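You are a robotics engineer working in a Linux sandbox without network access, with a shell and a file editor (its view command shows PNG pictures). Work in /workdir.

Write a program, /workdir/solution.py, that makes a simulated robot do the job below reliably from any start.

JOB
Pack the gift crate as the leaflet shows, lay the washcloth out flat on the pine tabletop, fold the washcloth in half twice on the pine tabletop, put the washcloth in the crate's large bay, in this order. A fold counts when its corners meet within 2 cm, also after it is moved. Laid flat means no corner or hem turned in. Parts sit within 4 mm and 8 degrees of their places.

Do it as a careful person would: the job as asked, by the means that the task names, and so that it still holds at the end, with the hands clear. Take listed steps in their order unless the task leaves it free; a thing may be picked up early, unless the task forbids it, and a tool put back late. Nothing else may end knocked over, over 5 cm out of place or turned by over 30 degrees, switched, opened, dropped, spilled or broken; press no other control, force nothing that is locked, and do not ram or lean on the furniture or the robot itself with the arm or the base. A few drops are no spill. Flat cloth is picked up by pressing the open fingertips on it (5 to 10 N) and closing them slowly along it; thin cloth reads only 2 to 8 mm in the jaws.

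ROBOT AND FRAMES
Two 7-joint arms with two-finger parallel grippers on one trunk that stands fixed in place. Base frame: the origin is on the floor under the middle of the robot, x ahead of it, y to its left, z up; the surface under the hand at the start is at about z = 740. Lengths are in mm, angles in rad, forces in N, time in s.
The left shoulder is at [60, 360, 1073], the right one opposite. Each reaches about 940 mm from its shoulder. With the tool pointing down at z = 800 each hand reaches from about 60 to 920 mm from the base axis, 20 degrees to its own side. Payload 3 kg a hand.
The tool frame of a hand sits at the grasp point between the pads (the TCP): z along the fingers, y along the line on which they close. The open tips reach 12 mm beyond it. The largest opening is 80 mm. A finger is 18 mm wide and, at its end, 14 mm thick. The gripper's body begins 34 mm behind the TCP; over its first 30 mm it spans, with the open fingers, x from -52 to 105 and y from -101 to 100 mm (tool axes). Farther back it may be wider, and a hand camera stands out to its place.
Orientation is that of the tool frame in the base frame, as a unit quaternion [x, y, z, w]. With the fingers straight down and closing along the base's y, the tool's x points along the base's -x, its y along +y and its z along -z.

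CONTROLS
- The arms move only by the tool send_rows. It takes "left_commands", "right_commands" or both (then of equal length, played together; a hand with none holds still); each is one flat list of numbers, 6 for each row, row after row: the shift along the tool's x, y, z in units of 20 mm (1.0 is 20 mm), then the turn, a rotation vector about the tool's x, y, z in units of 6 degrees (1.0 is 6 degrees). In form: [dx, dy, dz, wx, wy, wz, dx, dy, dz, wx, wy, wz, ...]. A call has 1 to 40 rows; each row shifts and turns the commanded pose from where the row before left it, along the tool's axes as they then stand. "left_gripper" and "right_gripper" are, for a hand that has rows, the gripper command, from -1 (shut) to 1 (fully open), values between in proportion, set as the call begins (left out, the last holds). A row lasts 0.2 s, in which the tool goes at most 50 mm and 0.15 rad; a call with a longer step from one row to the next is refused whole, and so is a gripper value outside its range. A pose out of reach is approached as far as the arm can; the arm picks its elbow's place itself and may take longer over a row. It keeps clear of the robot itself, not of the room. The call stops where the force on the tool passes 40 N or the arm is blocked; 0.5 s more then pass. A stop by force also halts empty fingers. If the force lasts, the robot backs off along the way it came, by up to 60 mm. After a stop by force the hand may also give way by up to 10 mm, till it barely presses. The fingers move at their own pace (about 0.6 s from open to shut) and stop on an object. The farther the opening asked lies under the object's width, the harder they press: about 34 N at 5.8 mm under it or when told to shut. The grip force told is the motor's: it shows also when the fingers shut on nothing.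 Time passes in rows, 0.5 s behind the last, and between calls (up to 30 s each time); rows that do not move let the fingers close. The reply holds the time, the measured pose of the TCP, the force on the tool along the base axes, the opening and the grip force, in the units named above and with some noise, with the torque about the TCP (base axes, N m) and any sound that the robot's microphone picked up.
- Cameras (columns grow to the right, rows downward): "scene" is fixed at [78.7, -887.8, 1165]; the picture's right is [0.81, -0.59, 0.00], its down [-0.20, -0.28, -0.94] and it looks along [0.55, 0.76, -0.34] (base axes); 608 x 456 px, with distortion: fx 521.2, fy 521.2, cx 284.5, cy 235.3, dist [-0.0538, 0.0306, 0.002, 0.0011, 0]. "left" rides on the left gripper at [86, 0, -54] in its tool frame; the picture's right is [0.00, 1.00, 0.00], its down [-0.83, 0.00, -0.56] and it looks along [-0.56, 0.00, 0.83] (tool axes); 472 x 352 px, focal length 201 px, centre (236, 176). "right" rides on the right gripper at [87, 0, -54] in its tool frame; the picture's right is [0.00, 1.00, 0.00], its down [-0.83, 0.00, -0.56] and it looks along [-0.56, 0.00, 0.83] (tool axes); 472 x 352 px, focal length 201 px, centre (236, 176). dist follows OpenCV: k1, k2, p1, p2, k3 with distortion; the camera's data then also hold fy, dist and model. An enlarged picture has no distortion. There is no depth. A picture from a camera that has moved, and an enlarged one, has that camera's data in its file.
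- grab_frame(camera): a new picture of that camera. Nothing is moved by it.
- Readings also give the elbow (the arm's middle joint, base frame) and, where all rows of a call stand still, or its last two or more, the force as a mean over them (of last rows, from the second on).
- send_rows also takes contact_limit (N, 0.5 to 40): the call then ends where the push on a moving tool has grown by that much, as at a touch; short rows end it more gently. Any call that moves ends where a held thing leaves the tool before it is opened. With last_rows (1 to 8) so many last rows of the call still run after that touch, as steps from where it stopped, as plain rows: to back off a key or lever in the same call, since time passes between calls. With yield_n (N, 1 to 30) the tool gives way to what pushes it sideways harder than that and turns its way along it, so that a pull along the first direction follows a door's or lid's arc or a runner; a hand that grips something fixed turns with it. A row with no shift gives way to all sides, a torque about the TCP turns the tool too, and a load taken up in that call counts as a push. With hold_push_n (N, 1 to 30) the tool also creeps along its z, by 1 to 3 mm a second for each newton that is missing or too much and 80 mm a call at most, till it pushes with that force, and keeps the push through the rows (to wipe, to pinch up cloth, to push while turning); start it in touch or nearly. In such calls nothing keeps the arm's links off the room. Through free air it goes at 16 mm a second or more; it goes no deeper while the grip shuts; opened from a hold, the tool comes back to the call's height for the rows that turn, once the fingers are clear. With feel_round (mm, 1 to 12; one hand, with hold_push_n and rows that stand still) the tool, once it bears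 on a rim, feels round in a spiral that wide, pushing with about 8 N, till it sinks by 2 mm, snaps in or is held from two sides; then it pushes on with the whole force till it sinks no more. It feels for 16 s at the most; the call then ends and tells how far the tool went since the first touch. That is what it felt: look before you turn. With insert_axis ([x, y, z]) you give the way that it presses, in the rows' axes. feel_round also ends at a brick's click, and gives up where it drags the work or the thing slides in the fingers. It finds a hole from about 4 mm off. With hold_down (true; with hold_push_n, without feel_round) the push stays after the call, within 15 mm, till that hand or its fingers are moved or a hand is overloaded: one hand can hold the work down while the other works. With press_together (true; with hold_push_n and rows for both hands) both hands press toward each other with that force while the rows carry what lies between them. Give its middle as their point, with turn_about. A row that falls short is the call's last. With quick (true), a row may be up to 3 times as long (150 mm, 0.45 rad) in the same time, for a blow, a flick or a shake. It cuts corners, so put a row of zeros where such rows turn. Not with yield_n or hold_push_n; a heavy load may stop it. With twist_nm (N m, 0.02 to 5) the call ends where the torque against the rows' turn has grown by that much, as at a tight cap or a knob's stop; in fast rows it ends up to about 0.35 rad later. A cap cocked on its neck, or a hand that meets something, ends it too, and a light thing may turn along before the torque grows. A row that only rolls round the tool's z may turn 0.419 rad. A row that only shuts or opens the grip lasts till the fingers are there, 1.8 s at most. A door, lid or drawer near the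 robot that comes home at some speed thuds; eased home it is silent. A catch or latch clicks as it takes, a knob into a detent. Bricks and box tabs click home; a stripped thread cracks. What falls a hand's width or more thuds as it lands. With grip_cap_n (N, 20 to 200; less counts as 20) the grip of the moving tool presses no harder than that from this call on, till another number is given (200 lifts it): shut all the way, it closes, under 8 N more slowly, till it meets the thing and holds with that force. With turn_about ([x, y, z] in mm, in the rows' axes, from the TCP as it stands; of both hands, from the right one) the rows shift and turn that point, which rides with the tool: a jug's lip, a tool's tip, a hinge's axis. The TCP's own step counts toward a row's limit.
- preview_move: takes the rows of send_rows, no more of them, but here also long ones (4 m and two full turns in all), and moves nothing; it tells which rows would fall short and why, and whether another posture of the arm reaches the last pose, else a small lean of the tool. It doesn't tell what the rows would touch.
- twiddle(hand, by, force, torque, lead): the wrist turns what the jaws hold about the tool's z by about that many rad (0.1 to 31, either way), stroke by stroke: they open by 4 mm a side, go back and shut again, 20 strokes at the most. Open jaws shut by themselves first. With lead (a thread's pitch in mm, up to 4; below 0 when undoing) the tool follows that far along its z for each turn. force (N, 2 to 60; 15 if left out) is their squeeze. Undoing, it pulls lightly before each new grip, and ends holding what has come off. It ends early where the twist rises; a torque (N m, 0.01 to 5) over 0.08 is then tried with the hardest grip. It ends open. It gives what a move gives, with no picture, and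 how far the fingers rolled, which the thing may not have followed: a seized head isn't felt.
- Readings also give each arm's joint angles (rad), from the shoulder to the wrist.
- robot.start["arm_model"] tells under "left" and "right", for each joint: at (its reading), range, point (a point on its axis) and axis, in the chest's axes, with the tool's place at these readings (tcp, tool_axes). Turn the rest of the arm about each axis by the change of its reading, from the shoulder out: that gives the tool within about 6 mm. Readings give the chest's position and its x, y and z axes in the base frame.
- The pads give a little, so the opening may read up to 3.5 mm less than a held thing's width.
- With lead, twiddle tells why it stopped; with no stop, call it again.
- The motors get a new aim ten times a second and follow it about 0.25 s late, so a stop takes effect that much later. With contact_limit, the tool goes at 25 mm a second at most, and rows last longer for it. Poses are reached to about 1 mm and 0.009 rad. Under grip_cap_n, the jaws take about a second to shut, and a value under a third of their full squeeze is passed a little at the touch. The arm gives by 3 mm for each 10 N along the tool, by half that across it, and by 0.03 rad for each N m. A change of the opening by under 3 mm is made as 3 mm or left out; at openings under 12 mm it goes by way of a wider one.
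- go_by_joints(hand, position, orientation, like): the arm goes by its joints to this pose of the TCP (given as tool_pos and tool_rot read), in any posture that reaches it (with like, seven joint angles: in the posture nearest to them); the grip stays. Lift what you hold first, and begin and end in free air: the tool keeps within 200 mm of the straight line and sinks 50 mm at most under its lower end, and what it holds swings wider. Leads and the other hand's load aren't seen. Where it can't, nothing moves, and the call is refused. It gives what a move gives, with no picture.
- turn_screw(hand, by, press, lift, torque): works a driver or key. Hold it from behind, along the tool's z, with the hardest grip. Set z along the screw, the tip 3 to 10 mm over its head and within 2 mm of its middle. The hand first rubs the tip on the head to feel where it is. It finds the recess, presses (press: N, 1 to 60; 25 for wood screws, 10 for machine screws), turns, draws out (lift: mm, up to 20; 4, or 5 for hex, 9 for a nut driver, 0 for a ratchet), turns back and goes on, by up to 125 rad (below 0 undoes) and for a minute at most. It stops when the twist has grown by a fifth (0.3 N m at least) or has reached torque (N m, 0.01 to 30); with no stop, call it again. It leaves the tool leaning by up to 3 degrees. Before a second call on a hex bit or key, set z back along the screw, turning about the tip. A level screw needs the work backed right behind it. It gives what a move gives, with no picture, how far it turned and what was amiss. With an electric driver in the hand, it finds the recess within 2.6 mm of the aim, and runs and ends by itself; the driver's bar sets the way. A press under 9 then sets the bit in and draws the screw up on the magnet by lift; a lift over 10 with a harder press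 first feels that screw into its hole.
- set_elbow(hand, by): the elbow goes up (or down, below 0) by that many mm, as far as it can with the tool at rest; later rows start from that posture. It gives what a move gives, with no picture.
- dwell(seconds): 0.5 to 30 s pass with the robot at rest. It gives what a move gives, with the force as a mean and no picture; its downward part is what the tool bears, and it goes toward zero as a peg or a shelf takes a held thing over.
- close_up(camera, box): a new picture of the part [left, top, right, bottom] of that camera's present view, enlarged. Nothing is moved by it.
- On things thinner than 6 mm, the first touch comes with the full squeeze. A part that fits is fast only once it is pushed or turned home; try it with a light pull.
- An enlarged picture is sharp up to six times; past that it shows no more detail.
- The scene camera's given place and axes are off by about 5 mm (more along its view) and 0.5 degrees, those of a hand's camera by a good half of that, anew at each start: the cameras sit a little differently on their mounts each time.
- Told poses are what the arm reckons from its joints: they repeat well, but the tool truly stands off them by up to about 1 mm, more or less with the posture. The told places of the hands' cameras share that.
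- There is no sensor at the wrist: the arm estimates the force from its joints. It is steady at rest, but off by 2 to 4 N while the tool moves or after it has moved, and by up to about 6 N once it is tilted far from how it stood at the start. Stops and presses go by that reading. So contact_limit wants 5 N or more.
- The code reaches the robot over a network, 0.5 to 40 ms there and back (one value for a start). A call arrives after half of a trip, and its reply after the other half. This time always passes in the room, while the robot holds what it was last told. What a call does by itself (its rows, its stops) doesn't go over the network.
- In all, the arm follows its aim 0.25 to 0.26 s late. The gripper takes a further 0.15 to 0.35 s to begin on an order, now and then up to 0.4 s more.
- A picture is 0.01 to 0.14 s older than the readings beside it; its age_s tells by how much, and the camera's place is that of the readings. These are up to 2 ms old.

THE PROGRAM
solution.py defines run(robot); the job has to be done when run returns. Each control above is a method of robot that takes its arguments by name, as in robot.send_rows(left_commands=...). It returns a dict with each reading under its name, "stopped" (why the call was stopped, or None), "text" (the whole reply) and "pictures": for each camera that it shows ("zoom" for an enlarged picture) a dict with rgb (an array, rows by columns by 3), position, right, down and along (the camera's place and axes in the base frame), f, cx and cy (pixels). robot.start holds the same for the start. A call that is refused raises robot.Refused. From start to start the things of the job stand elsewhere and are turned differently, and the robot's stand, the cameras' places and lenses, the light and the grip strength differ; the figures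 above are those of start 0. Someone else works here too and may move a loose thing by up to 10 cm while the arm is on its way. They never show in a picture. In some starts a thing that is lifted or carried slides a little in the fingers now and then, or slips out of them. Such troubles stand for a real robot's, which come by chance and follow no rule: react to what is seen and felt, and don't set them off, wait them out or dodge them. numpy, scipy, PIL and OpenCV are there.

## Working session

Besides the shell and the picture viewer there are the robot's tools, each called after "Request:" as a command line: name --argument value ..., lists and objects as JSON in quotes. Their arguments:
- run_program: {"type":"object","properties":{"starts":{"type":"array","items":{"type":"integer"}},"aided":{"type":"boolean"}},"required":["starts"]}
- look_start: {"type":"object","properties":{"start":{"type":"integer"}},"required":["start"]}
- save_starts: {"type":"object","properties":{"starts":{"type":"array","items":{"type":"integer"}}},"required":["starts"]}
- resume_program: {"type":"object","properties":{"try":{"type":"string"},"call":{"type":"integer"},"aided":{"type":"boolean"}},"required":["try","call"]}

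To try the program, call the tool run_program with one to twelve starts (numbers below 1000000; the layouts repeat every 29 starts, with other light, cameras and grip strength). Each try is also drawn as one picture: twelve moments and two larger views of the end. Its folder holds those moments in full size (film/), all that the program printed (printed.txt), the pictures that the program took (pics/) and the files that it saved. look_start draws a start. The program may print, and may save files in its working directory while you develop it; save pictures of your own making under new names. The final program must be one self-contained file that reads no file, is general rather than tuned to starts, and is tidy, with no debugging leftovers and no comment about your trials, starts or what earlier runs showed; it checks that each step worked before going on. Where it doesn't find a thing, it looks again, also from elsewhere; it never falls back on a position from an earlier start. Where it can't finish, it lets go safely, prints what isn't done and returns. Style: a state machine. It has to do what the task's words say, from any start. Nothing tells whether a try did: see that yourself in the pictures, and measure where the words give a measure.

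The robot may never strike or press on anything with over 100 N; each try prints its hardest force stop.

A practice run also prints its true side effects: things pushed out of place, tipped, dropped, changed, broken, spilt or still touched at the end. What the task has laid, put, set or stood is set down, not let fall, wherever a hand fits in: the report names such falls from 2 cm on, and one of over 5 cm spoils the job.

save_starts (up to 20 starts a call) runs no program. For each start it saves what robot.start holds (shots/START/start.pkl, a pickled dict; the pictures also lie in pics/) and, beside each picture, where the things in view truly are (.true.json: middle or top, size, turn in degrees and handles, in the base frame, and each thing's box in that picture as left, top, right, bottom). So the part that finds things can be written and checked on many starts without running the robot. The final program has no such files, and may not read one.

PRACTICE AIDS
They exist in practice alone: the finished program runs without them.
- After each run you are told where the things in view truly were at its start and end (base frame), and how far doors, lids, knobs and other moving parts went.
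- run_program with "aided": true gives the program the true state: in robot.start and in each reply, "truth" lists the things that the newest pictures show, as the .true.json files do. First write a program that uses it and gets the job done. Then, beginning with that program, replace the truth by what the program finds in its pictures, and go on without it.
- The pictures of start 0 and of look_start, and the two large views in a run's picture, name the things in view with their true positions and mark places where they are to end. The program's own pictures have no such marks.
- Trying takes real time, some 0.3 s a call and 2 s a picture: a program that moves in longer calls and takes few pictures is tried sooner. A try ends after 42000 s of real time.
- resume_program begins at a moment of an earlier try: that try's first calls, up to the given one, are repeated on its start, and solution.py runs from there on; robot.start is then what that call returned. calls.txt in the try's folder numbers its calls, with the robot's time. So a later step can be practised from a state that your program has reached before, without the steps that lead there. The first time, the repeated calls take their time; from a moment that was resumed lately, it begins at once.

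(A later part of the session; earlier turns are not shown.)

```bash
cd /workdir && ls runs/040_start316/pics | sed -n 1,400p | grep -E "^(16[5-9]|17|18|19|20|21)" | grep png | tr '\n' ' '; sed -n 1,167p src/i_job.py; sed -n 1,132p src/e_scene.py
```

```text
176_right.png 177_left.png 180_zoom.png 181_zoom.png 183_right.png 184_left.png 186_zoom.png 187_zoom.png 189_right.png 190_left.png 192_zoom.png 193_zoom.png 196_right.png 197_left.png 199_zoom.png 200_zoom.png 202_right.png 203_left.png 205_zoom.png 206_zoom.png 208_right.png 209_left.png 212_zoom.png 213_zoom.png 215_zoom.png 217_zoom.png 219_zoom.png 

# ---------------------------------------------------------------- the state machine

class Job:
    """Each state is a method that returns the next state. Trouble in one leads to its recovery, a few times at most."""
    STEPS = "pack the crate", "lay the washcloth flat", "fold it once", "fold it twice", "put it in the bay"
    MOST_DETOURS = 20       # moves of parts that do not end in a seat

    def __init__(self, robot):
        self.robot, self.arms = robot, Arms(robot)
        self.scene = Scene(self.arms)
        self.packer, self.folder = Packer(self.scene), Folder(self.scene)
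        self.shape = None       # the washcloth as last seen
        self.steps_done = self.detours = 0
        self.troubles = collections.Counter()

    def run(self):
        recovery = {
            self.find_crate: (self.find_crate, 5), self.find_parts: (self.find_crate, 3),
            self.pick: (self.put_back, 14), self.carry: (self.put_back, 12), self.insert: (self.put_back, 10),
            self.set_down: (self.put_back, 10), self.nudge: (self.find_crate, 3),
            self.put_back: (self.find_crate, 5), self.check_crate: (self.find_crate, 3),
            self.spread: (self.free_hands, 16), self.shake_out: (self.free_hands, 6),
        }
        state = self.find_crate
        while state:
            try:
                state = state()
            except (Trouble, self.robot.Refused) as trouble:
                print(f"{state.__name__}: {trouble}")
                self.troubles[state] += 1
                fallback, most = recovery.get(state, (self.free_hands, 4))
                state = fallback if self.troubles[state] <= most else self.give_up
        undone = self.STEPS[self.steps_done:]
        print("Not done: " + ", ".join(undone) if undone else "The job is done.")

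    def find_crate(self):
        scene = self.scene
        views = [scene.find_crate(), self.arms.look("left")]
        if scene.table is None:
            scene.calibrate("right")
            scene.find_bounds(views + scene.survey()[0])
        else:
            scene.view_of("right", scene.crate.insert_hull(), 0, 220)
            if not scene.sight_crate("right", 7.0):
                raise Trouble("the crate does not show clearly")
        if "left" not in scene.calibrated:
            scene.calibrate("left")
            scene.sight_left_edge()
        return self.find_parts

    def find_parts(self):
        if self.troubles[self.insert] > 1:      # a packed part may be in the way
            self.packer.review_seats()
        self.scene.find_parts()
        return self.pick

    def pick(self):
        if not self.packer.plan():
            return self.nudge
        self.packer.pick()
        return self.carry if self.packer.move.final else self.set_down

    def set_down(self):
        self.packer.set_down()
        return self.after_detour(self.find_parts if self.packer.move.part.upright.upset else self.pick)

    def nudge(self):
        self.packer.nudge()
        return self.after_detour(self.find_crate)

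    def after_detour(self, state):
        self.detours += 1
        return state if self.detours <= self.MOST_DETOURS else self.give_up

    def carry(self):
        self.packer.carry()
        return self.insert

    def insert(self):
        self.packer.insert()
        return self.pick if self.packer.next_part() else self.check_crate

    def put_back(self):
        self.packer.put_back()
        return self.find_crate

    def confirm(self, step, worked=True):
        """Count the step as done, and those after it as still to do."""
        self.steps_done = self.STEPS.index(step) + bool(worked)
        if not worked:
            raise Trouble(f"it did not work to {step}")

    def check_crate(self):
        self.packer.review_seats()
        self.confirm("pack the crate", not self.packer.next_part())
        self.scene.park("right")
        return self.spread

    def spread(self):
        self.steps_done = 1
        self.folder.spread(self.shape or self.folder.survey())
        self.shape = self.folder.smooth()
        self.confirm("lay the washcloth flat", self.shape.is_flat())
        return self.fold_once

    def fold_once(self):
        self.folder.fold_once(self.shape)
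        self.shape = self.folder.survey(6.0)
        self.confirm("fold it once", self.shape.is_strip())
        return self.turn_strip

    def turn_strip(self):
        self.folder.turn_strip(self.shape)
        self.shape = self.folder.survey(6.0)
        self.confirm("fold it once", self.shape.is_strip())
        return self.fold_twice

    def fold_twice(self):
        self.folder.fold_twice(self.shape)
        self.shape = self.folder.survey(15.0)
        self.confirm("fold it twice", self.shape.is_packet())
        return self.stow

    def stow(self):
        self.folder.stow(self.shape)
        self.shape = self.folder.view_bay()
        self.confirm("put it in the bay", self.shape.is_packet(8.0) and self.folder.in_bay(self.shape))
        return self.finish

    def free_hands(self):
        """Let go of the washcloth and go on from the shape that it has; after two failures on one shape, begin anew."""
        self.folder.let_go()
        self.shape = self.folder.survey(6.0)
        if self.shape.is_flat():
            self.confirm("lay the washcloth flat")
            return self.fold_once
        if self.shape.line[:, 1].min() < self.folder.crate_side() - 20:
            return self.shake_out
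        if self.steps_done == 3 and self.shape.is_strip() and self.troubles[self.fold_twice] % 2:
            return self.fold_twice
        if self.steps_done == 4 and self.shape.is_packet() and self.troubles[self.stow] % 2:
            return self.stow
        laid_ends = self.folder.laid_ends
        hopeful = self.troubles[self.spread] % 2 and (laid_ends is None or self.shape.shows_whole_hem(laid_ends))
        return self.spread if hopeful or not self.shape.is_crumpled() else self.shake_out

    def shake_out(self):
        self.steps_done = 1
        self.shape = self.folder.shake_out(self.shape)
        self.troubles[self.spread] += self.troubles[self.spread] % 2
        return self.spread

    def give_up(self):
        with contextlib.suppress(Trouble, self.robot.Refused):
            self.folder.let_go() if self.steps_done else self.packer.put_back()
        return self.finish

    def finish(self):
        for hand in HANDS:
            with contextlib.suppress(Trouble, self.robot.Refused):
                self.scene.park(hand)


def run(robot):
    Job(robot).run()


# ---------------------------------------------------------------- what is known of the table

Sign = collections.namedtuple("Sign", "sure weight spot posture")       # of a part; from 1 on it is beyond doubt


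class Scene:
    """What has been seen so far, and the moves that keep clear of it."""
    REST_POSES = {"left": Pose(at((450, 380), 320), 0, (-14, 0)), "right": Pose(at((420, -560), 300), 20)}
    CLOSE = 190.0       # from how far a close look is taken

    def __init__(self, arms):
        self.arms, self.parts = arms, leaflet_parts()
        self.crate = Crate(self.parts)
        self.table = self.leaflet = None
        self.rest = []      # on which the divider stood
        self.white = {hand: np.zeros(3) for hand in HANDS}
        self.calibrated = set()

    def loose(self, but=None):
        return [part for part in self.parts
                if not part.packed and part.spot is not None and but not in (part, part.posture)]

    def fixtures(self):
        found = [body for body in (self.table, self.leaflet, *self.rest) if body]
        return found if self.crate.spot is None else found + self.crate.solids() + self.crate.contents()

    def bodies(self, but=None):
        return self.fixtures() + [solid for part in self.loose(but) for solid in part.posture.solids(part.spot)]

    def screens(self, hand, but=None):
        """What may hide an edge from a hand's camera."""
        return ([Gripper(self.arms.pose(hand), self.arms.gap(hand))] + self.crate.contents(but)
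                + [solid for part in self.loose(but) for solid in part.posture.solids(part.spot)])

    def travel(self, hand, goal, load=(), **options):
        """Take a hand, and the points of its load, to a pose over everything that is in the way."""
        skin = np.vstack([Gripper.skin(round(self.arms.gap(hand))), np.reshape(load, (-1, 3))])
        bodies = self.bodies(but=options.pop("but", None))
        for _ in range(4):      # the arm may fall a little short on the way and still reach the goal
            way = route(self.arms.pose(hand), goal, skin, bodies) if bodies else [goal]
            stopped = self.arms.move({hand: way}, **options)
            if stopped != "out of reach":
                break
        if stopped:
            raise Trouble(f"the {hand} hand was stopped on its way: {stopped}")

    def park(self, hand):
        if np.linalg.norm(self.arms.pose(hand).pos - self.REST_POSES[hand].pos) > 20:
            self.travel(hand, self.REST_POSES[hand])
            self.arms.relax(hand)

    def viewpoint(self, hand, target, turn, distance, pitch):
        """The pose from which to look at the target; `turn` is the hand's yaw from the direction of its arm."""
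        yaw = bearing(target - SHOULDER[hand]) + (turn if hand == "right" else -turn)
        return viewing_pose(hand, target, yaw, distance, pitch)

    def view_of(self, hand, points, turn, distance, pitch=0.0, aside=(0.0, 0.0)):
        """Go and take a picture of the points."""
        self.park(other(hand))
        self.travel(hand, self.viewpoint(hand, np.mean(points, 0) + np.r_[aside, 0.0], turn, distance, pitch),
                    gap=80, rest=1)
        return self.arms.look(hand, points)

    def find_crate(self):
        """Look over the table from one place after another until the insert shows."""
        grid = Grid((330, -480), (960, 380), 2.0)
        self.park("left")
        for xy in ((620, -120), (690, -20), (540, -220), (690, -260), (540, 20)):
            self.travel("right", Pose(at(xy, 340)), gap=80)
            self.arms.relax("right")
            view = self.arms.look("right")
            spot = self.crate.find(view, grid)
            if spot is not None:
                self.crate.spot = spot
                return view
        raise Trouble("the crate is nowhere to be seen")

    def calibrate(self, hand):
        """Learn how the hand's camera sits on its mount, and what white looks like to it."""
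        views, screens = [], []
        for turn, distance, aside in ((-30, 220, (-30, 50)), (0, 200, (0, -110)), (90, 220, (-110, 0)),
                                      (180, 200, (-20, 60)), (180, 220, (-30, -100))):
            aside = np.multiply(aside, (1, 1 if hand == "right" else -1))
            views.append(self.view_of(hand, self.crate.insert_hull(), turn, distance, aside=aside))
            screens.append(self.screens(hand))
        spot, mount, share = self.crate.calibrate(views, screens)
        if share < 0.6:
            raise Trouble("the pictures of the crate do not agree")
        seam = placed(strokes([(98, -85, Crate.INSERT), (98, 85, Crate.INSERT)]), spot)
        insert = np.median([view.sample(seam, tones(view)).reshape(-1, 3) for view in views], (0, 1))
        self.white[hand] = insert * [0, 1, 1] + [0.0, -0.05, 0.1]       # the insert is a little warmer than white
        self.crate.spot, self.arms.mount[hand] = spot, mount
        self.calibrated.add(hand)

    def find_bounds(self, views):
        """The table's edges and the leaflet, from where the pine ends."""
        x, y = self.crate.spot[:2]
        views = views + [self.view_of("right", rectangle((x + 110, y + 20), (200, 200), TABLE_Z), 75, 320)]
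        palettes = [colours(view, self.white["right"]) for view in views]

        def edge(low, high, axis, sign, colour="pine", slant=None):
            grid = Grid(low, high, 2.0)
            points = grid.level(0.0)
            if slant:
                points[..., 2] += (points[..., 0] - slant) / Leaflet.SLANT
            shown = mosaic(views, [np.ones_like(palette[colour]) for palette in palettes], points)
            share = mosaic(views, [palette[colour] for palette in palettes], points).sum(1 - axis)
            seen = shown.sum(1 - axis) > 10
            places = np.moveaxis(grid.xy, axis, 0)[seen, 0, axis]
            place, rise = border(places, sign * share[seen] / shown.sum(1 - axis)[seen]) if seen.any() else (0, 0)
            if rise < 0.15:
                raise Trouble("an edge of the table or the leaflet does not show")
            return place

        near = edge((x - 350, y - 300), (x - 120, y + 400), 0, 1)
        right = edge((near + 20, y - 520), (near + 330, y - 200), 1, 1)
        left = edge((near + 20, y + 300), (near + 450, y + 650), 1, -1)
        foot = edge((x + 90, right + 50), (x + 330, right + 230), 0, -1)
        end = edge((foot + 25, right + 300), (foot + 70, right + 600), 1, -1, "white", foot)
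        self.table, self.leaflet = Table(near, right, left), Leaflet(foot, end)

    def sight_left_edge(self):
        """Measure the table's left edge closely, since the fingers will work right beside it."""
        self.park("left")
        line = strokes([at((self.table.near + ahead, self.table.left), -2.0) for ahead in (20, 380)], 10.0)
        view = self.arms.look("left", line[:, 0], 20.0)
        shift, _ = fit_outline([(view, tones(view), line)], lambda trial, _, own: own + (0, trial[0], 0),
                               [0.0], (10, 4, 2), 10.0)
        self.table.left += shift[0]
```

```bash
cd /workdir && sed -n 1,150p src/c_things.py; cat dev/util.py
```

```text
# ---------------------------------------------------------------- bodies that may be in the way

class Solid:
    """An upright box on the table, with its corners rounded and its top domed as far as told."""

    def __init__(self, spot, middle, half, top, rounding=0.0, dome=0.0):
        self.spot, self.middle, self.half, self.top, self.rounding, self.dome = spot, middle, half, top, rounding, dome

    def distance(self, points):
        own = own_frame(points, self.spot)
        aside = box_distance(own[..., :2] - self.middle, self.half, self.rounding) + self.dome
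        above = own[..., 2] - self.top + self.dome
        inside = np.minimum(np.maximum(aside, above), 0)
        return np.hypot(np.maximum(aside, 0), np.maximum(above, 0)) + inside - self.dome


class Table:
    """The tabletop, by its near, right and left edges."""

    def __init__(self, near, right, left):
        self.near, self.right, self.left = near, right, left

    def distance(self, points):
        return points[..., 2] - TABLE_Z

    def holds(self, xy):
        return (xy[..., 0] > self.near) & (xy[..., 1] > self.right) & (xy[..., 1] < self.left)


class Leaflet:
    """The sheet that leans back behind the crate."""
    SLANT, HEIGHT = 0.506, 265.0

    def __init__(self, foot, left_end):
        self.foot, self.left_end = foot, left_end

    def distance(self, points):
        height = points[..., 2] - TABLE_Z
        before = (self.foot + self.SLANT * height - points[..., 0]) / np.hypot(1, self.SLANT)
        return np.maximum.reduce([before, points[..., 1] - self.left_end, height - self.HEIGHT])


class Gripper:
    """A hand as boxes in its tool frame: three for each finger, then body, camera, camera arm and wrist."""

    def __init__(self, pose, gap):
        finger = np.array([[(-9, 0, -7), (9, 14.5, TIP)], [(-10, 4, -20), (10, 21, -7)],
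                           [(-11, 4, -34), (11, 27, -20)]])
        finger += [0, gap / 2, 0]
        rest = [[(-45, -102, -126), (36, 102, -34)], [(67, -17, -73), (105, 17, -35)],
                [(30, -8, -100), (70, 8, -55)], [(-60, -60, -260), (60, 60, -126)]]
        self.pose, self.boxes = pose, np.sort(np.vstack([finger, finger * [1, -1, 1], rest]), 1)

    def distance(self, points):
        own = (points - self.pose.pos) @ self.pose.rot
        return np.min([box_distance(own - box.mean(0), (box[1] - box[0]) / 2) for box in self.boxes], 0)

    @classmethod
    @functools.cache
    def skin(cls, gap, stroke=0.0):
        """Points all over the hand, and on the way of its tips as they close by `stroke`, in the tool frame."""
        points = [rectangle((0, 0), (x, (gap - closed) / 2), TIP) for x in (0, 9)
                  for closed in np.arange(stroke, 0, -4.0)]
        for low, high in cls(None, gap).boxes:
            spacing = min(high - low) / 3.5
            inside = np.array(list(itertools.product(*(np.linspace(a, b, int((b - a) / spacing) + 2)
                                                       for a, b in zip(low, high)))))
            points.append(inside[np.any((inside == low)[:, :2], 1) | np.any(inside == high, 1)])
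            if 8 < spacing < 30:    # a leading edge must not straddle a thin wall
                points.append(strokes(rectangle((low + high)[:2] / 2, (high - low)[:2] / 2, high[2]), 7.0, True)[:, 0])
        return np.vstack(points)


def clearance(points, bodies):
    return np.min([body.distance(points) for body in bodies], 0)


def in_sight(view, outline, spot, bodies):
    """The strokes of an outline that none of the bodies hides."""
    if not bodies:
        return outline
    points = placed(outline.mean(1), spot)
    back = view.pos - points
    far = np.linalg.norm(back, axis=1, keepdims=True)
    shares = (4.0 + np.linspace(0, 1, 40) * np.minimum(far - 44.0, 160.0)) / far
    return outline[clearance(points[:, None] + back[:, None] * shares[..., None], bodies).min(1) > 1.0]


# ---------------------------------------------------------------- the parts

class Part:
    """A thing to be packed. Its own frame stands in the middle of its foot."""
    grips = ()          # (yaw of the hand from the part's, width in the jaws, cost)
    yaws = (0.0,)       # the turns to try when looking for it
    swatches = ()       # (colour, point at which it shows from any side)
    pitches = 0.0, -10.0, 10.0, -20.0, 20.0, -30.0, -40.0      # of the hand that grips it
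    sure_score = 0.72   # of its pattern
    grip_along = 0.0    # how far along its x it is gripped
    steady = 6.0        # the tilt from which it still settles on its foot

    def __init__(self, name, seat):
        self.name, self.seat = name, np.array(seat, float)
        self.spot, self.packed = None, False
        self.upright = self
        self.posture = self     # or how it lies, once it has toppled
        self.upset = False      # whether that may have changed unseen

    def postures(self):
        """The ways of standing or lying that have a pattern of their own."""
        return [self, Toppled(self)] if hasattr(self, "lying_pattern") else [self]

    def may_lean(self, spot):
        """Whether it could lean unseen at this spot, as a tall thing does that has landed among the pockets."""
        return spot[3] > Crate.FLOOR and not isinstance(self, (Ball, Divider))

    def find(self, views, palettes, grid, floor, likelihood):
        """How surely (1 is sure) and where the part's colours show best on the grid."""
        layers = [(mosaic(views, [palette[colour] for palette in palettes], grid.level(floor + height)), weights)
                  for height, colour, weights in self.pattern()]
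        found, score = match(grid, layers, self.radius + 14, self.yaws, likelihood)
        return score / self.sure_score, np.r_[found, floor]

    def shows_at(self, view, palette, spot):
        """How well the part's colours show at the spot, from 0 to 1."""
        return np.mean([view.sample(placed(ring(point[:2], 3.0, point[2], 6), spot), palette[colour])
                        for colour, point in self.swatches] or 1.0)

    def sight(self, view, spot, bodies=()):
        return view, tones(view), in_sight(view, self.outline(own_frame(view.pos, spot)), spot, bodies)

    def measure(self, views, spot, bodies=(), reaches=(5.0, 2.5, 1.2)):
        leeway = (8.0, 8.0, 10.0 if len(self.yaws) > 1 else 1e-3)
        return fit_spot([self.sight(view, spot, bodies) for view in views], spot, reaches, leeway)

    def hull(self, margin=0.0):
        """Points round its foot and its top."""
        return np.vstack([strokes(rectangle((0, 0), np.add(self.half, margin), height), 8.0, closed=True)[:, 0]
                          for height in (0, self.height)])


class RoundPart(Part):
    barrels = ()        # (radius, from, to) of its upright walls
    marks = ()          # (radius, height) of the lines that run round it

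    @property
    def half(self):
        return self.radius, self.radius

import sys,glob,pickle,os
sys.path[:0]=['/workdir','/workdir/dev']
import numpy as np, cv2
from mont import mont
np.set_printoptions(precision=2,suppress=True,linewidth=170)
def src(): return ''.join(open(f).read() for f in sorted(glob.glob('/workdir/src/*.py')))
def lp(f):
    p=pickle.load(open(f,'rb')); p['rgb']=cv2.imdecode(p['rgb'],1); return p
def rundir(n):
    n,_,s=str(n).partition('.')
    return sorted(glob.glob('/workdir/runs/%03d_*'%int(n)+('t'+s if s else '')))[0]
def overlay(v,lines,size=440,pad=8,gain=True):
    px=np.vstack([v.pixels(l).reshape(-1,2) for l in lines if len(l)]); lo=np.maximum(px.min(0)-pad,-5); hi=np.minimum(px.max(0)+pad,[477,357]); k=size/max(hi-lo)
    im=cv2.warpAffine(v.rgb[...,::-1],np.array([[k,0,-lo[0]*k],[0,k,-lo[1]*k]]),tuple(np.int32((hi-lo)*k)),flags=cv2.INTER_CUBIC)
    if gain: im=np.uint8(np.clip(im*(230/max(np.percentile(im,99),1)),0,255))
    for l,c in zip(lines,((0,255,0),(255,0,255),(255,255,0),(0,0,255))):
        for a in (v.pixels(l.mean(1))-lo)*k: cv2.circle(im,tuple(np.int32(a*16)),18,c,-1,cv2.LINE_AA,4)
    return im
```

```bash
cd /workdir && grep -n "^class Crate" -A105 src/c_things.py; python3 - <<'E'
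import cv2,numpy as np
d='runs/040_start316/pics/'
fs=['176_right','180_zoom','181_zoom','186_zoom','187_zoom','208_right','212_zoom','213_zoom']
ims=[cv2.resize(cv2.imread(d+f+'.png'),(472,352)) for f in fs]
for i,f in zip(ims,fs): cv2.putText(i,f,(5,20),0,0.6,(0,0,255),2)
cv2.imwrite('tmp/a.png',np.vstack([np.hstack(ims[:4]),np.hstack(ims[4:])]))
E
```

```text
376:class Crate:
377-    """The crate with its white insert; x runs from the large bay to the insert."""
378-    HALF, INNER, RIM, FLOOR, INSERT = (164.0, 104.0), (158.0, 98.0), 40.0, 5.0, 35.0
379-    BAY, BAY_HALF = (-64.5, 0.0), (92.5, 97.0)
380-    POCKETS = {Soap: ((13.0, 29.0), 0.0), Balm: ((10.5, 10.5), 10.5), Bottle: ((18.0, 18.0), 18.0),
381-               Ball: ((21.25, 21.25), 21.25)}
382-
383-    def __init__(self, parts):
384-        self.parts, self.spot = parts, None
385-
386-    def pockets(self):
387-        """Middle, half size and rounding of the pockets that are still empty."""
388-        return [(part.seat[:2], *self.POCKETS[type(part)]) for part in self.parts
389-                if type(part) in self.POCKETS and not part.packed]
390-
391-    def spot_of(self, seat):
392-        return np.r_[placed(np.r_[seat[:2], 0.0], self.spot)[:2], self.spot[2] + seat[2], seat[3]]
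393-
394-    def insert_hull(self):
395-        return placed(rectangle((92, 0), (76, 108), self.RIM), self.spot)
396-
397-    def solids(self):
398-        walls = [((x, 0), (3, 104)) for x in (-161, 161)] + [((0, y), (164, 3)) for y in (-101, 101)]
399-        return ([Solid(self.spot, middle, half, self.RIM) for middle, half in walls]
400-                + [Solid(self.spot, (99, 0), (60, 98), self.INSERT)]
401-                + [Solid(self.spot, (32, y), (7.5, 3.5), 38.0) for y in (-94.5, 94.5)])
402-
403-    def contents(self, but=None):
404-        return [solid for part in self.parts if part.packed and part is not but
405-                for solid in part.solids(self.spot_of(part.seat))]
406-
407-    def find(self, view, grid):
408-        """Where the insert shows best on the grid, or None."""
409-        points = grid.level(self.INSERT)
410-        shown = (view.shows(points, 2.0) & ~view.behind_fingers(points))[..., None]
411-        tone = view.sample(points, tones(view))
412-        rims, rand = edge_directions(tone[..., 0], 0.01) * shown, edge_directions(-tone[..., 2], 0.02) * shown
413-
414-        def across(shapes, axis):
415-            def weights(xy):
416-                distance = np.min([box_distance(xy - middle, half, rounding) for middle, half, rounding in shapes], 0)
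417-                near = np.exp(-0.5 * (distance / grid.step) ** 2)
418-                return near * np.gradient(distance, grid.step, axis=axis) / near.sum()
419-            return weights
420-
421-        pairs = [(rand, [((98, 0), (58, 96), 0.0)])] + ([(rims, self.pockets())] if self.pockets() else [])
422-        layers = [(np.float32(edges[..., axis]), across(shapes, axis)) for edges, shapes in pairs for axis in (0, 1)]
423-        found, score = match(grid, layers, 190.0, np.arange(-30.0, 31.0, 2.0))
424-        return np.r_[found, 0.0] if score > 0.2 * len(pairs) else None
425-
426-    def sight(self, view, spot, bodies=()):
427-        """The edges at which a bright top meets a darker wall or pocket."""
428-        lines = [ring(middle, rounding, self.INSERT, int(1.4 * rounding)) if rounding
429-                 else strokes(rectangle(middle, half, self.INSERT), closed=True, trim=2.0)
430-                 for middle, half, rounding in self.pockets()]
431-        walls = np.vstack([strokes(rectangle((0, 0), self.INNER, self.RIM - 0.3), 10.0, closed=True, trim=4.0),
432-                           strokes(rectangle((0, 0), self.HALF, self.RIM - 0.3)[::-1], 10.0, closed=True, trim=4.0)])
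433-        back = own_frame(view.pos, spot) - walls[:, 0]
434-        along = (walls[:, 1] - walls[:, 0]) / np.linalg.norm(walls[:, 1] - walls[:, 0], axis=1, keepdims=True)
435-        lines.append(walls[np.cross(along, back)[:, 2] > 0.25 * back[:, 2]])
436-        return view, brightness(view), in_sight(view, np.vstack(lines), spot, bodies)
437-
438-    def measure(self, view, screens, reach):
439-        """Its spot, from its own edges and those of the packed parts; screens(part) are what may hide that part."""
440-        sights = [self.sight(view, self.spot, screens(None))]
441-        for part in self.parts[1:]:
442-            if part.packed:
443-                _, image, outline = part.sight(view, self.spot_of(part.seat), screens(part) + self.solids())
444-                sights.append((view, image, placed(outline, part.seat) - UP * TABLE_Z))
445-        return fit_spot(sights, self.spot, (reach, 0.6 * reach, 1.5), np.multiply((0.4, 0.4, 0.08), reach))
446-
447-    def calibrate(self, views, bodies):
448-        """From views all round the insert: the crate's spot, the camera's error on its mount, and the fit's share."""
449-        def place(trial, view, own):
450-            view.correct(trial[3:])
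451-            return placed(own, np.r_[trial[:3], 0.0])
452-
453-        sights = [self.sight(view, self.spot, own) for view, own in zip(views, bodies)]
454-        found, share = fit_outline(sights, place, np.r_[self.spot[:3], np.zeros(6)], (10, 10, 6, 4, 2, 1.2, 1.2),
455-                                   np.r_[30.0, 30.0, 10.0, [5.0] * 3, [0.01] * 3])
456-        return np.r_[found[:3], 0.0], found[3:], share
```

View /workdir/tmp/a.png

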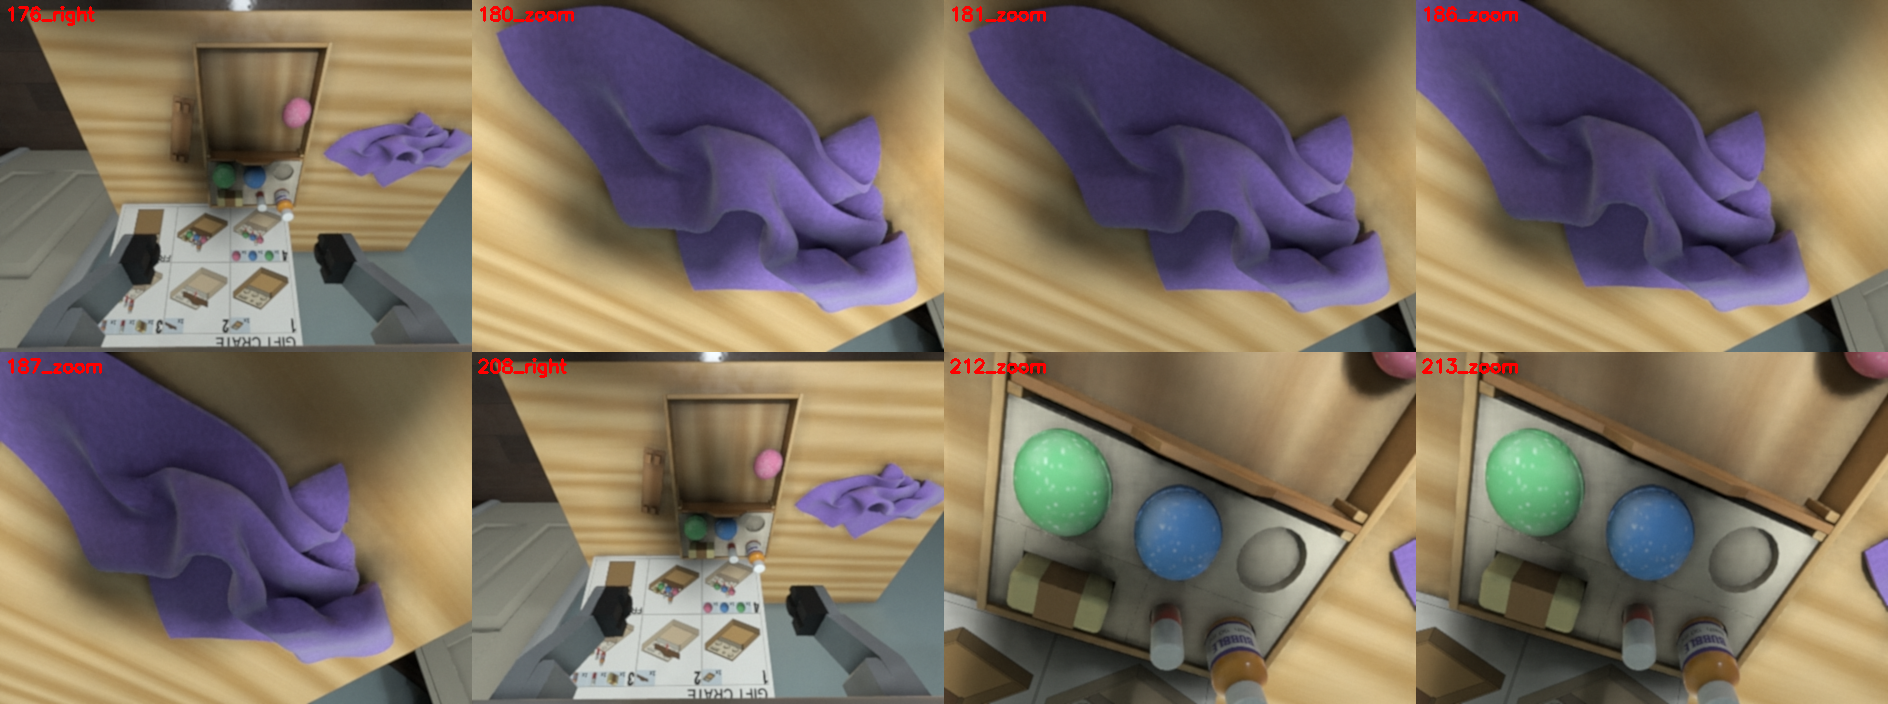

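```bash
cd /workdir && grep -l "find_crate:" runs/*/printed.txt | xargs grep -c "find_crate:"; grep -n "^def match" -A32 src/b_see.py; grep -n "^def fit_outline" -A50 src/b_see.py; cat build.sh; cat dev/v2.py; cat dev/hook.py | head -80
```

```text
runs/019_start101/printed.txt:4
runs/040_start316/printed.txt:5
171:def match(grid, layers, radius, yaws, allowed=True):
172-    """The x, y and yaw at which a pattern fits best, and its score.
173-
174-    Each layer is a raster and a function that gives its weights at points of the pattern's own frame.
175-    """
176-    cells = np.ceil(radius / grid.step)
177-    own = Grid([-cells * grid.step] * 2, [(cells + 0.5) * grid.step] * 2, grid.step)
178-    scores = np.array([sum(cv2.filter2D(raster, -1, weights(own.xy @ about_z(yaw)[:2, :2]).astype(np.float32),
179-                                        borderType=cv2.BORDER_CONSTANT) for raster, weights in layers)
180-                       for yaw in yaws]) * allowed
181-    turn, *cell = np.unravel_index(np.argmax(scores), scores.shape)
182-    return np.r_[grid.xy[tuple(cell)], yaws[turn]], float(scores.max())
183-
184-
185-def box_distance(points, half, rounding=0.0):
186-    over = np.abs(points) - np.asarray(half) + rounding
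187-    return np.linalg.norm(np.maximum(over, 0), axis=-1) + np.minimum(over.max(-1), 0) - rounding
188-
189-
190-def patch(half, rounding, between, weight):
191-    """Weights that average over the band lying `between` two distances from a rounded rectangle."""
192-    def weights(xy):
193-        distance = box_distance(xy, half, rounding)
194-        inside = (distance >= between[0]) & (distance <= between[1])
195-        return weight * inside / inside.sum()
196-    return weights
197-
198-
199-def stripe(low, high, half_width, weight):
200-    """Weights that average over a piece of the x axis."""
201-    middle = patch(((high - low) / 2, half_width), 0, (-99, 0), weight)
202-    return lambda xy: middle(xy - ((low + high) / 2, 0))
203-
83:def fit_outline(sights, place, guess, reaches, leeway):
84-    """Lay outlines on the edges in pictures.
85-
86-    Each sight is (view, image, outline); place(parameters, view, outline) puts the outline in the base frame, and
87-    `leeway` is how far each parameter may stray. Returns them and the share of strokes that found their edge.
88-    """
89-    found = guess = np.array(guess, float)
90-    sights = [sight for sight in sights if len(sight[2]) >= 8]
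91-    if not sights:
92-        return found, 0.0
93-    for reach in reaches:
94-        edges = [(Edges(view, image, place(found, view, own), reach), own) for view, image, own in sights]
95-
96-        def misfit(trial):
97-            misses = np.concatenate([e.misses(place(trial, e.view, own)) for e, own in edges]) / (reach / 4)
98-            damped = np.sign(misses) * np.sqrt(np.log1p(misses ** 2)) * np.concatenate([e.weight for e, _ in edges])
99-            return np.r_[damped, (trial - guess) / leeway]
100-
101-        found = least_squares(misfit, found, x_scale=leeway, max_nfev=15).x
102-    hits = sum(e.hits(place(found, e.view, own), reaches[-1] / 2).sum() for e, own in edges)
103-    return found, hits / max(sum(e.open.sum() for e, _ in edges), 12)
104-
105-
106-def fit_spot(sights, spot, reaches, leeway):
107-    """Like fit_outline, for a thing that stands level."""
108-    found, share = fit_outline(sights, lambda trial, view, own: placed(own, np.r_[trial, spot[3]]),
109-                               spot[:3], reaches, leeway)
110-    return np.r_[found, spot[3]], share
111-
112-
113-# ---------------------------------------------------------------- seeing colours and shapes
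114-
115-def brightness(view):
116-    return view.rgb.astype(np.float32).mean(2)
117-
118-
119-def tones(view, blur=0.5):
120-    """Per pixel: lightness, redness and blueness as logarithms; the last two hardly change in shadow."""
121-    red, green, blue = np.moveaxis(np.log(cv2.GaussianBlur(view.rgb.astype(np.float32), (0, 0), blur) + 6), -1, 0)
122-    return np.dstack([0.6 * green, 2 * (red - green), blue - green])
123-
124-
125-def ramp(values, low, high):
126-    return np.clip((values - low) / (high - low), 0, 1).astype(np.float32)
127-
128-
129-def colours(view, white):
130-    """How well each pixel matches each colour of the job, from 0 to 1; `white` is the camera's tone for white."""
131-    _, redness, blueness = np.moveaxis(tones(view, 1.0) - white, -1, 0)
132-    rosy = redness / 2 + 0.55 * blueness        # zero for white and for pine of any shade
133-    lit = ramp(brightness(view), 10, 22)
#!/bin/bash
# dev build: build.sh [variant file]; final: build.sh final
cd /workdir
if [ "$1" = final ]; then cat src/*.py > solution.py; else cat src/*.py dev/trace.py dev/hook.py $1 > solution.py; fi
python3 -c "import solution" && wc -l solution.py
def pack_only(J):
    f=J.check_crate
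    def check_crate():
        f(); return J.finish
    J.check_crate=check_crate
def variant(J,n):
    pack_only(J)

np.set_printoptions(precision=1,suppress=True,linewidth=170,legacy='1.25')
import functools,traceback
def _wrap(cls,name,after=None,before=None):
    f=getattr(cls,name)
    @functools.wraps(f)
    def g(s,*a,**k):
        if before: before(s,*a)
        r=f(s,*a,**k)
        if after: after(s,r,*a)
        return r
    setattr(cls,name,g)
def side(R,c,r=190):
    v=View(R.start['pictures']['scene']); px=v.pixels(c); s=r*v.f/np.linalg.norm(c-v.pos)
    try: R.close_up(camera='scene',box=[int(max(0,px[0]-s)),int(max(0,px[1]-s*.75)),int(min(607,px[0]+s)),int(min(455,px[1]+s*.75))])
    except R.Refused: pass
_O=[]
def cloth_log(R,tag,pic=True):
    t=R.truth.get('washcloth')
    if not t: return
    if pic: side(R,np.array(t['centre']),170); t=R.truth['washcloth']
    c=np.array(t['own_corners'])
    if tag=='FOLD1' or not _O:   # second FOLD1 = after the turn
        o=np.argsort(c[:,1]); _O[:]=sorted(o[:2],key=lambda i:c[i,2])+sorted(o[2:],key=lambda i:-c[i,2])
    c=c[_O]; I=lambda a:str(np.round(a).astype(int).tolist()).replace(' ','')
    if tag=='FOLD1': print(tag,I(c[1]-c[0]),I(c[2]-c[3]),'top',t['top_z']-740)
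    elif tag=='FLAT': print(tag,t['lies_open'],t['top_z']-740)
    else: print(tag,I(c[1:]-c[0]),'max %.0f'%np.linalg.norm(c[:,None,:2]-c[:,:2],axis=2).max(),'top',t['top_z']-740)
_wrap(Packer,'plan',lambda s,r:print('PLAN',*((r.part.name,type(r.part).__name__,r.hand,r.pitch,r.width,round(r.take.yaw),'->',round(r.leave.yaw),round(r.leave.lean@heading(r.leave.yaw)),r.final,r.goal) if r else ())))
_wrap(Scene,'examine',lambda s,r,p:print('EXAM',p.name,getattr(p.posture,'tilt',0)//1,p.spot))
_wrap(Packer,'lower',lambda s,r,*a:print('DEPTH',s.move.part.name,round(r,1)))
_wrap(Part,'measure',lambda s,r,*a:print('  meas',s.name,a[1],r[0],round(r[1],2)))
_wrap(Part,'shows_at',lambda s,r,*a:print('  shows',s.name,round(float(r),2)))
_wrap(Crate,'measure',lambda s,r,*a:print('  crate',r[0],round(r[1],2)))
_wrap(Crate,'calibrate',lambda s,r,*a:print('CAL',r[0],r[1][:3],np.degrees(r[1][3:]),round(r[2],2)))
_wrap(Scene,'sight_left_edge',lambda s,r,*a:print('BOUNDS',np.array(list(vars(s.table).values())+list(vars(s.leaflet).values()))))
_wrap(Cloth,'survey',lambda s,r,*a:print('SHAPE %.2f'%(r.area/SIDE**2),r.sides().round(),r.misses(r.quad()).round()))
_wrap(Cloth,'corner_at',lambda s,r,*a:print('  corner',r))
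_wrap(Folder,"view_bay",lambda s,r,*a:print("INBAY %.2f"%(r.area/SIDE**2),r.sides().round(),r.misses(r.quad()).round(),s.in_bay(r)))
_wrap(Cloth,'check_hold',before=lambda s,hands,*a:print('HOLD',[s.arms.gap(h) for h in hands]))
_wrap(Cloth,'grip_faces',before=lambda s,x,n:n==4 and cloth_log(s.arms.robot,'TWIST',False))
_wrap(Job,'confirm',before=lambda s,step,*a:Job.STEPS.index(step) and cloth_log(s.robot,(0,'FLAT','FOLD1','FOLD2','BAY')[Job.STEPS.index(step)]))
def variant(J,n): pass
def run(robot):
    try:
        J=Job(Tracer(robot)); variant(J,_start_no()); J.run()
    except Exception: print('CRASH',traceback.format_exc())
    finally: print('CPU',round(_tm.process_time())); _pad()
```

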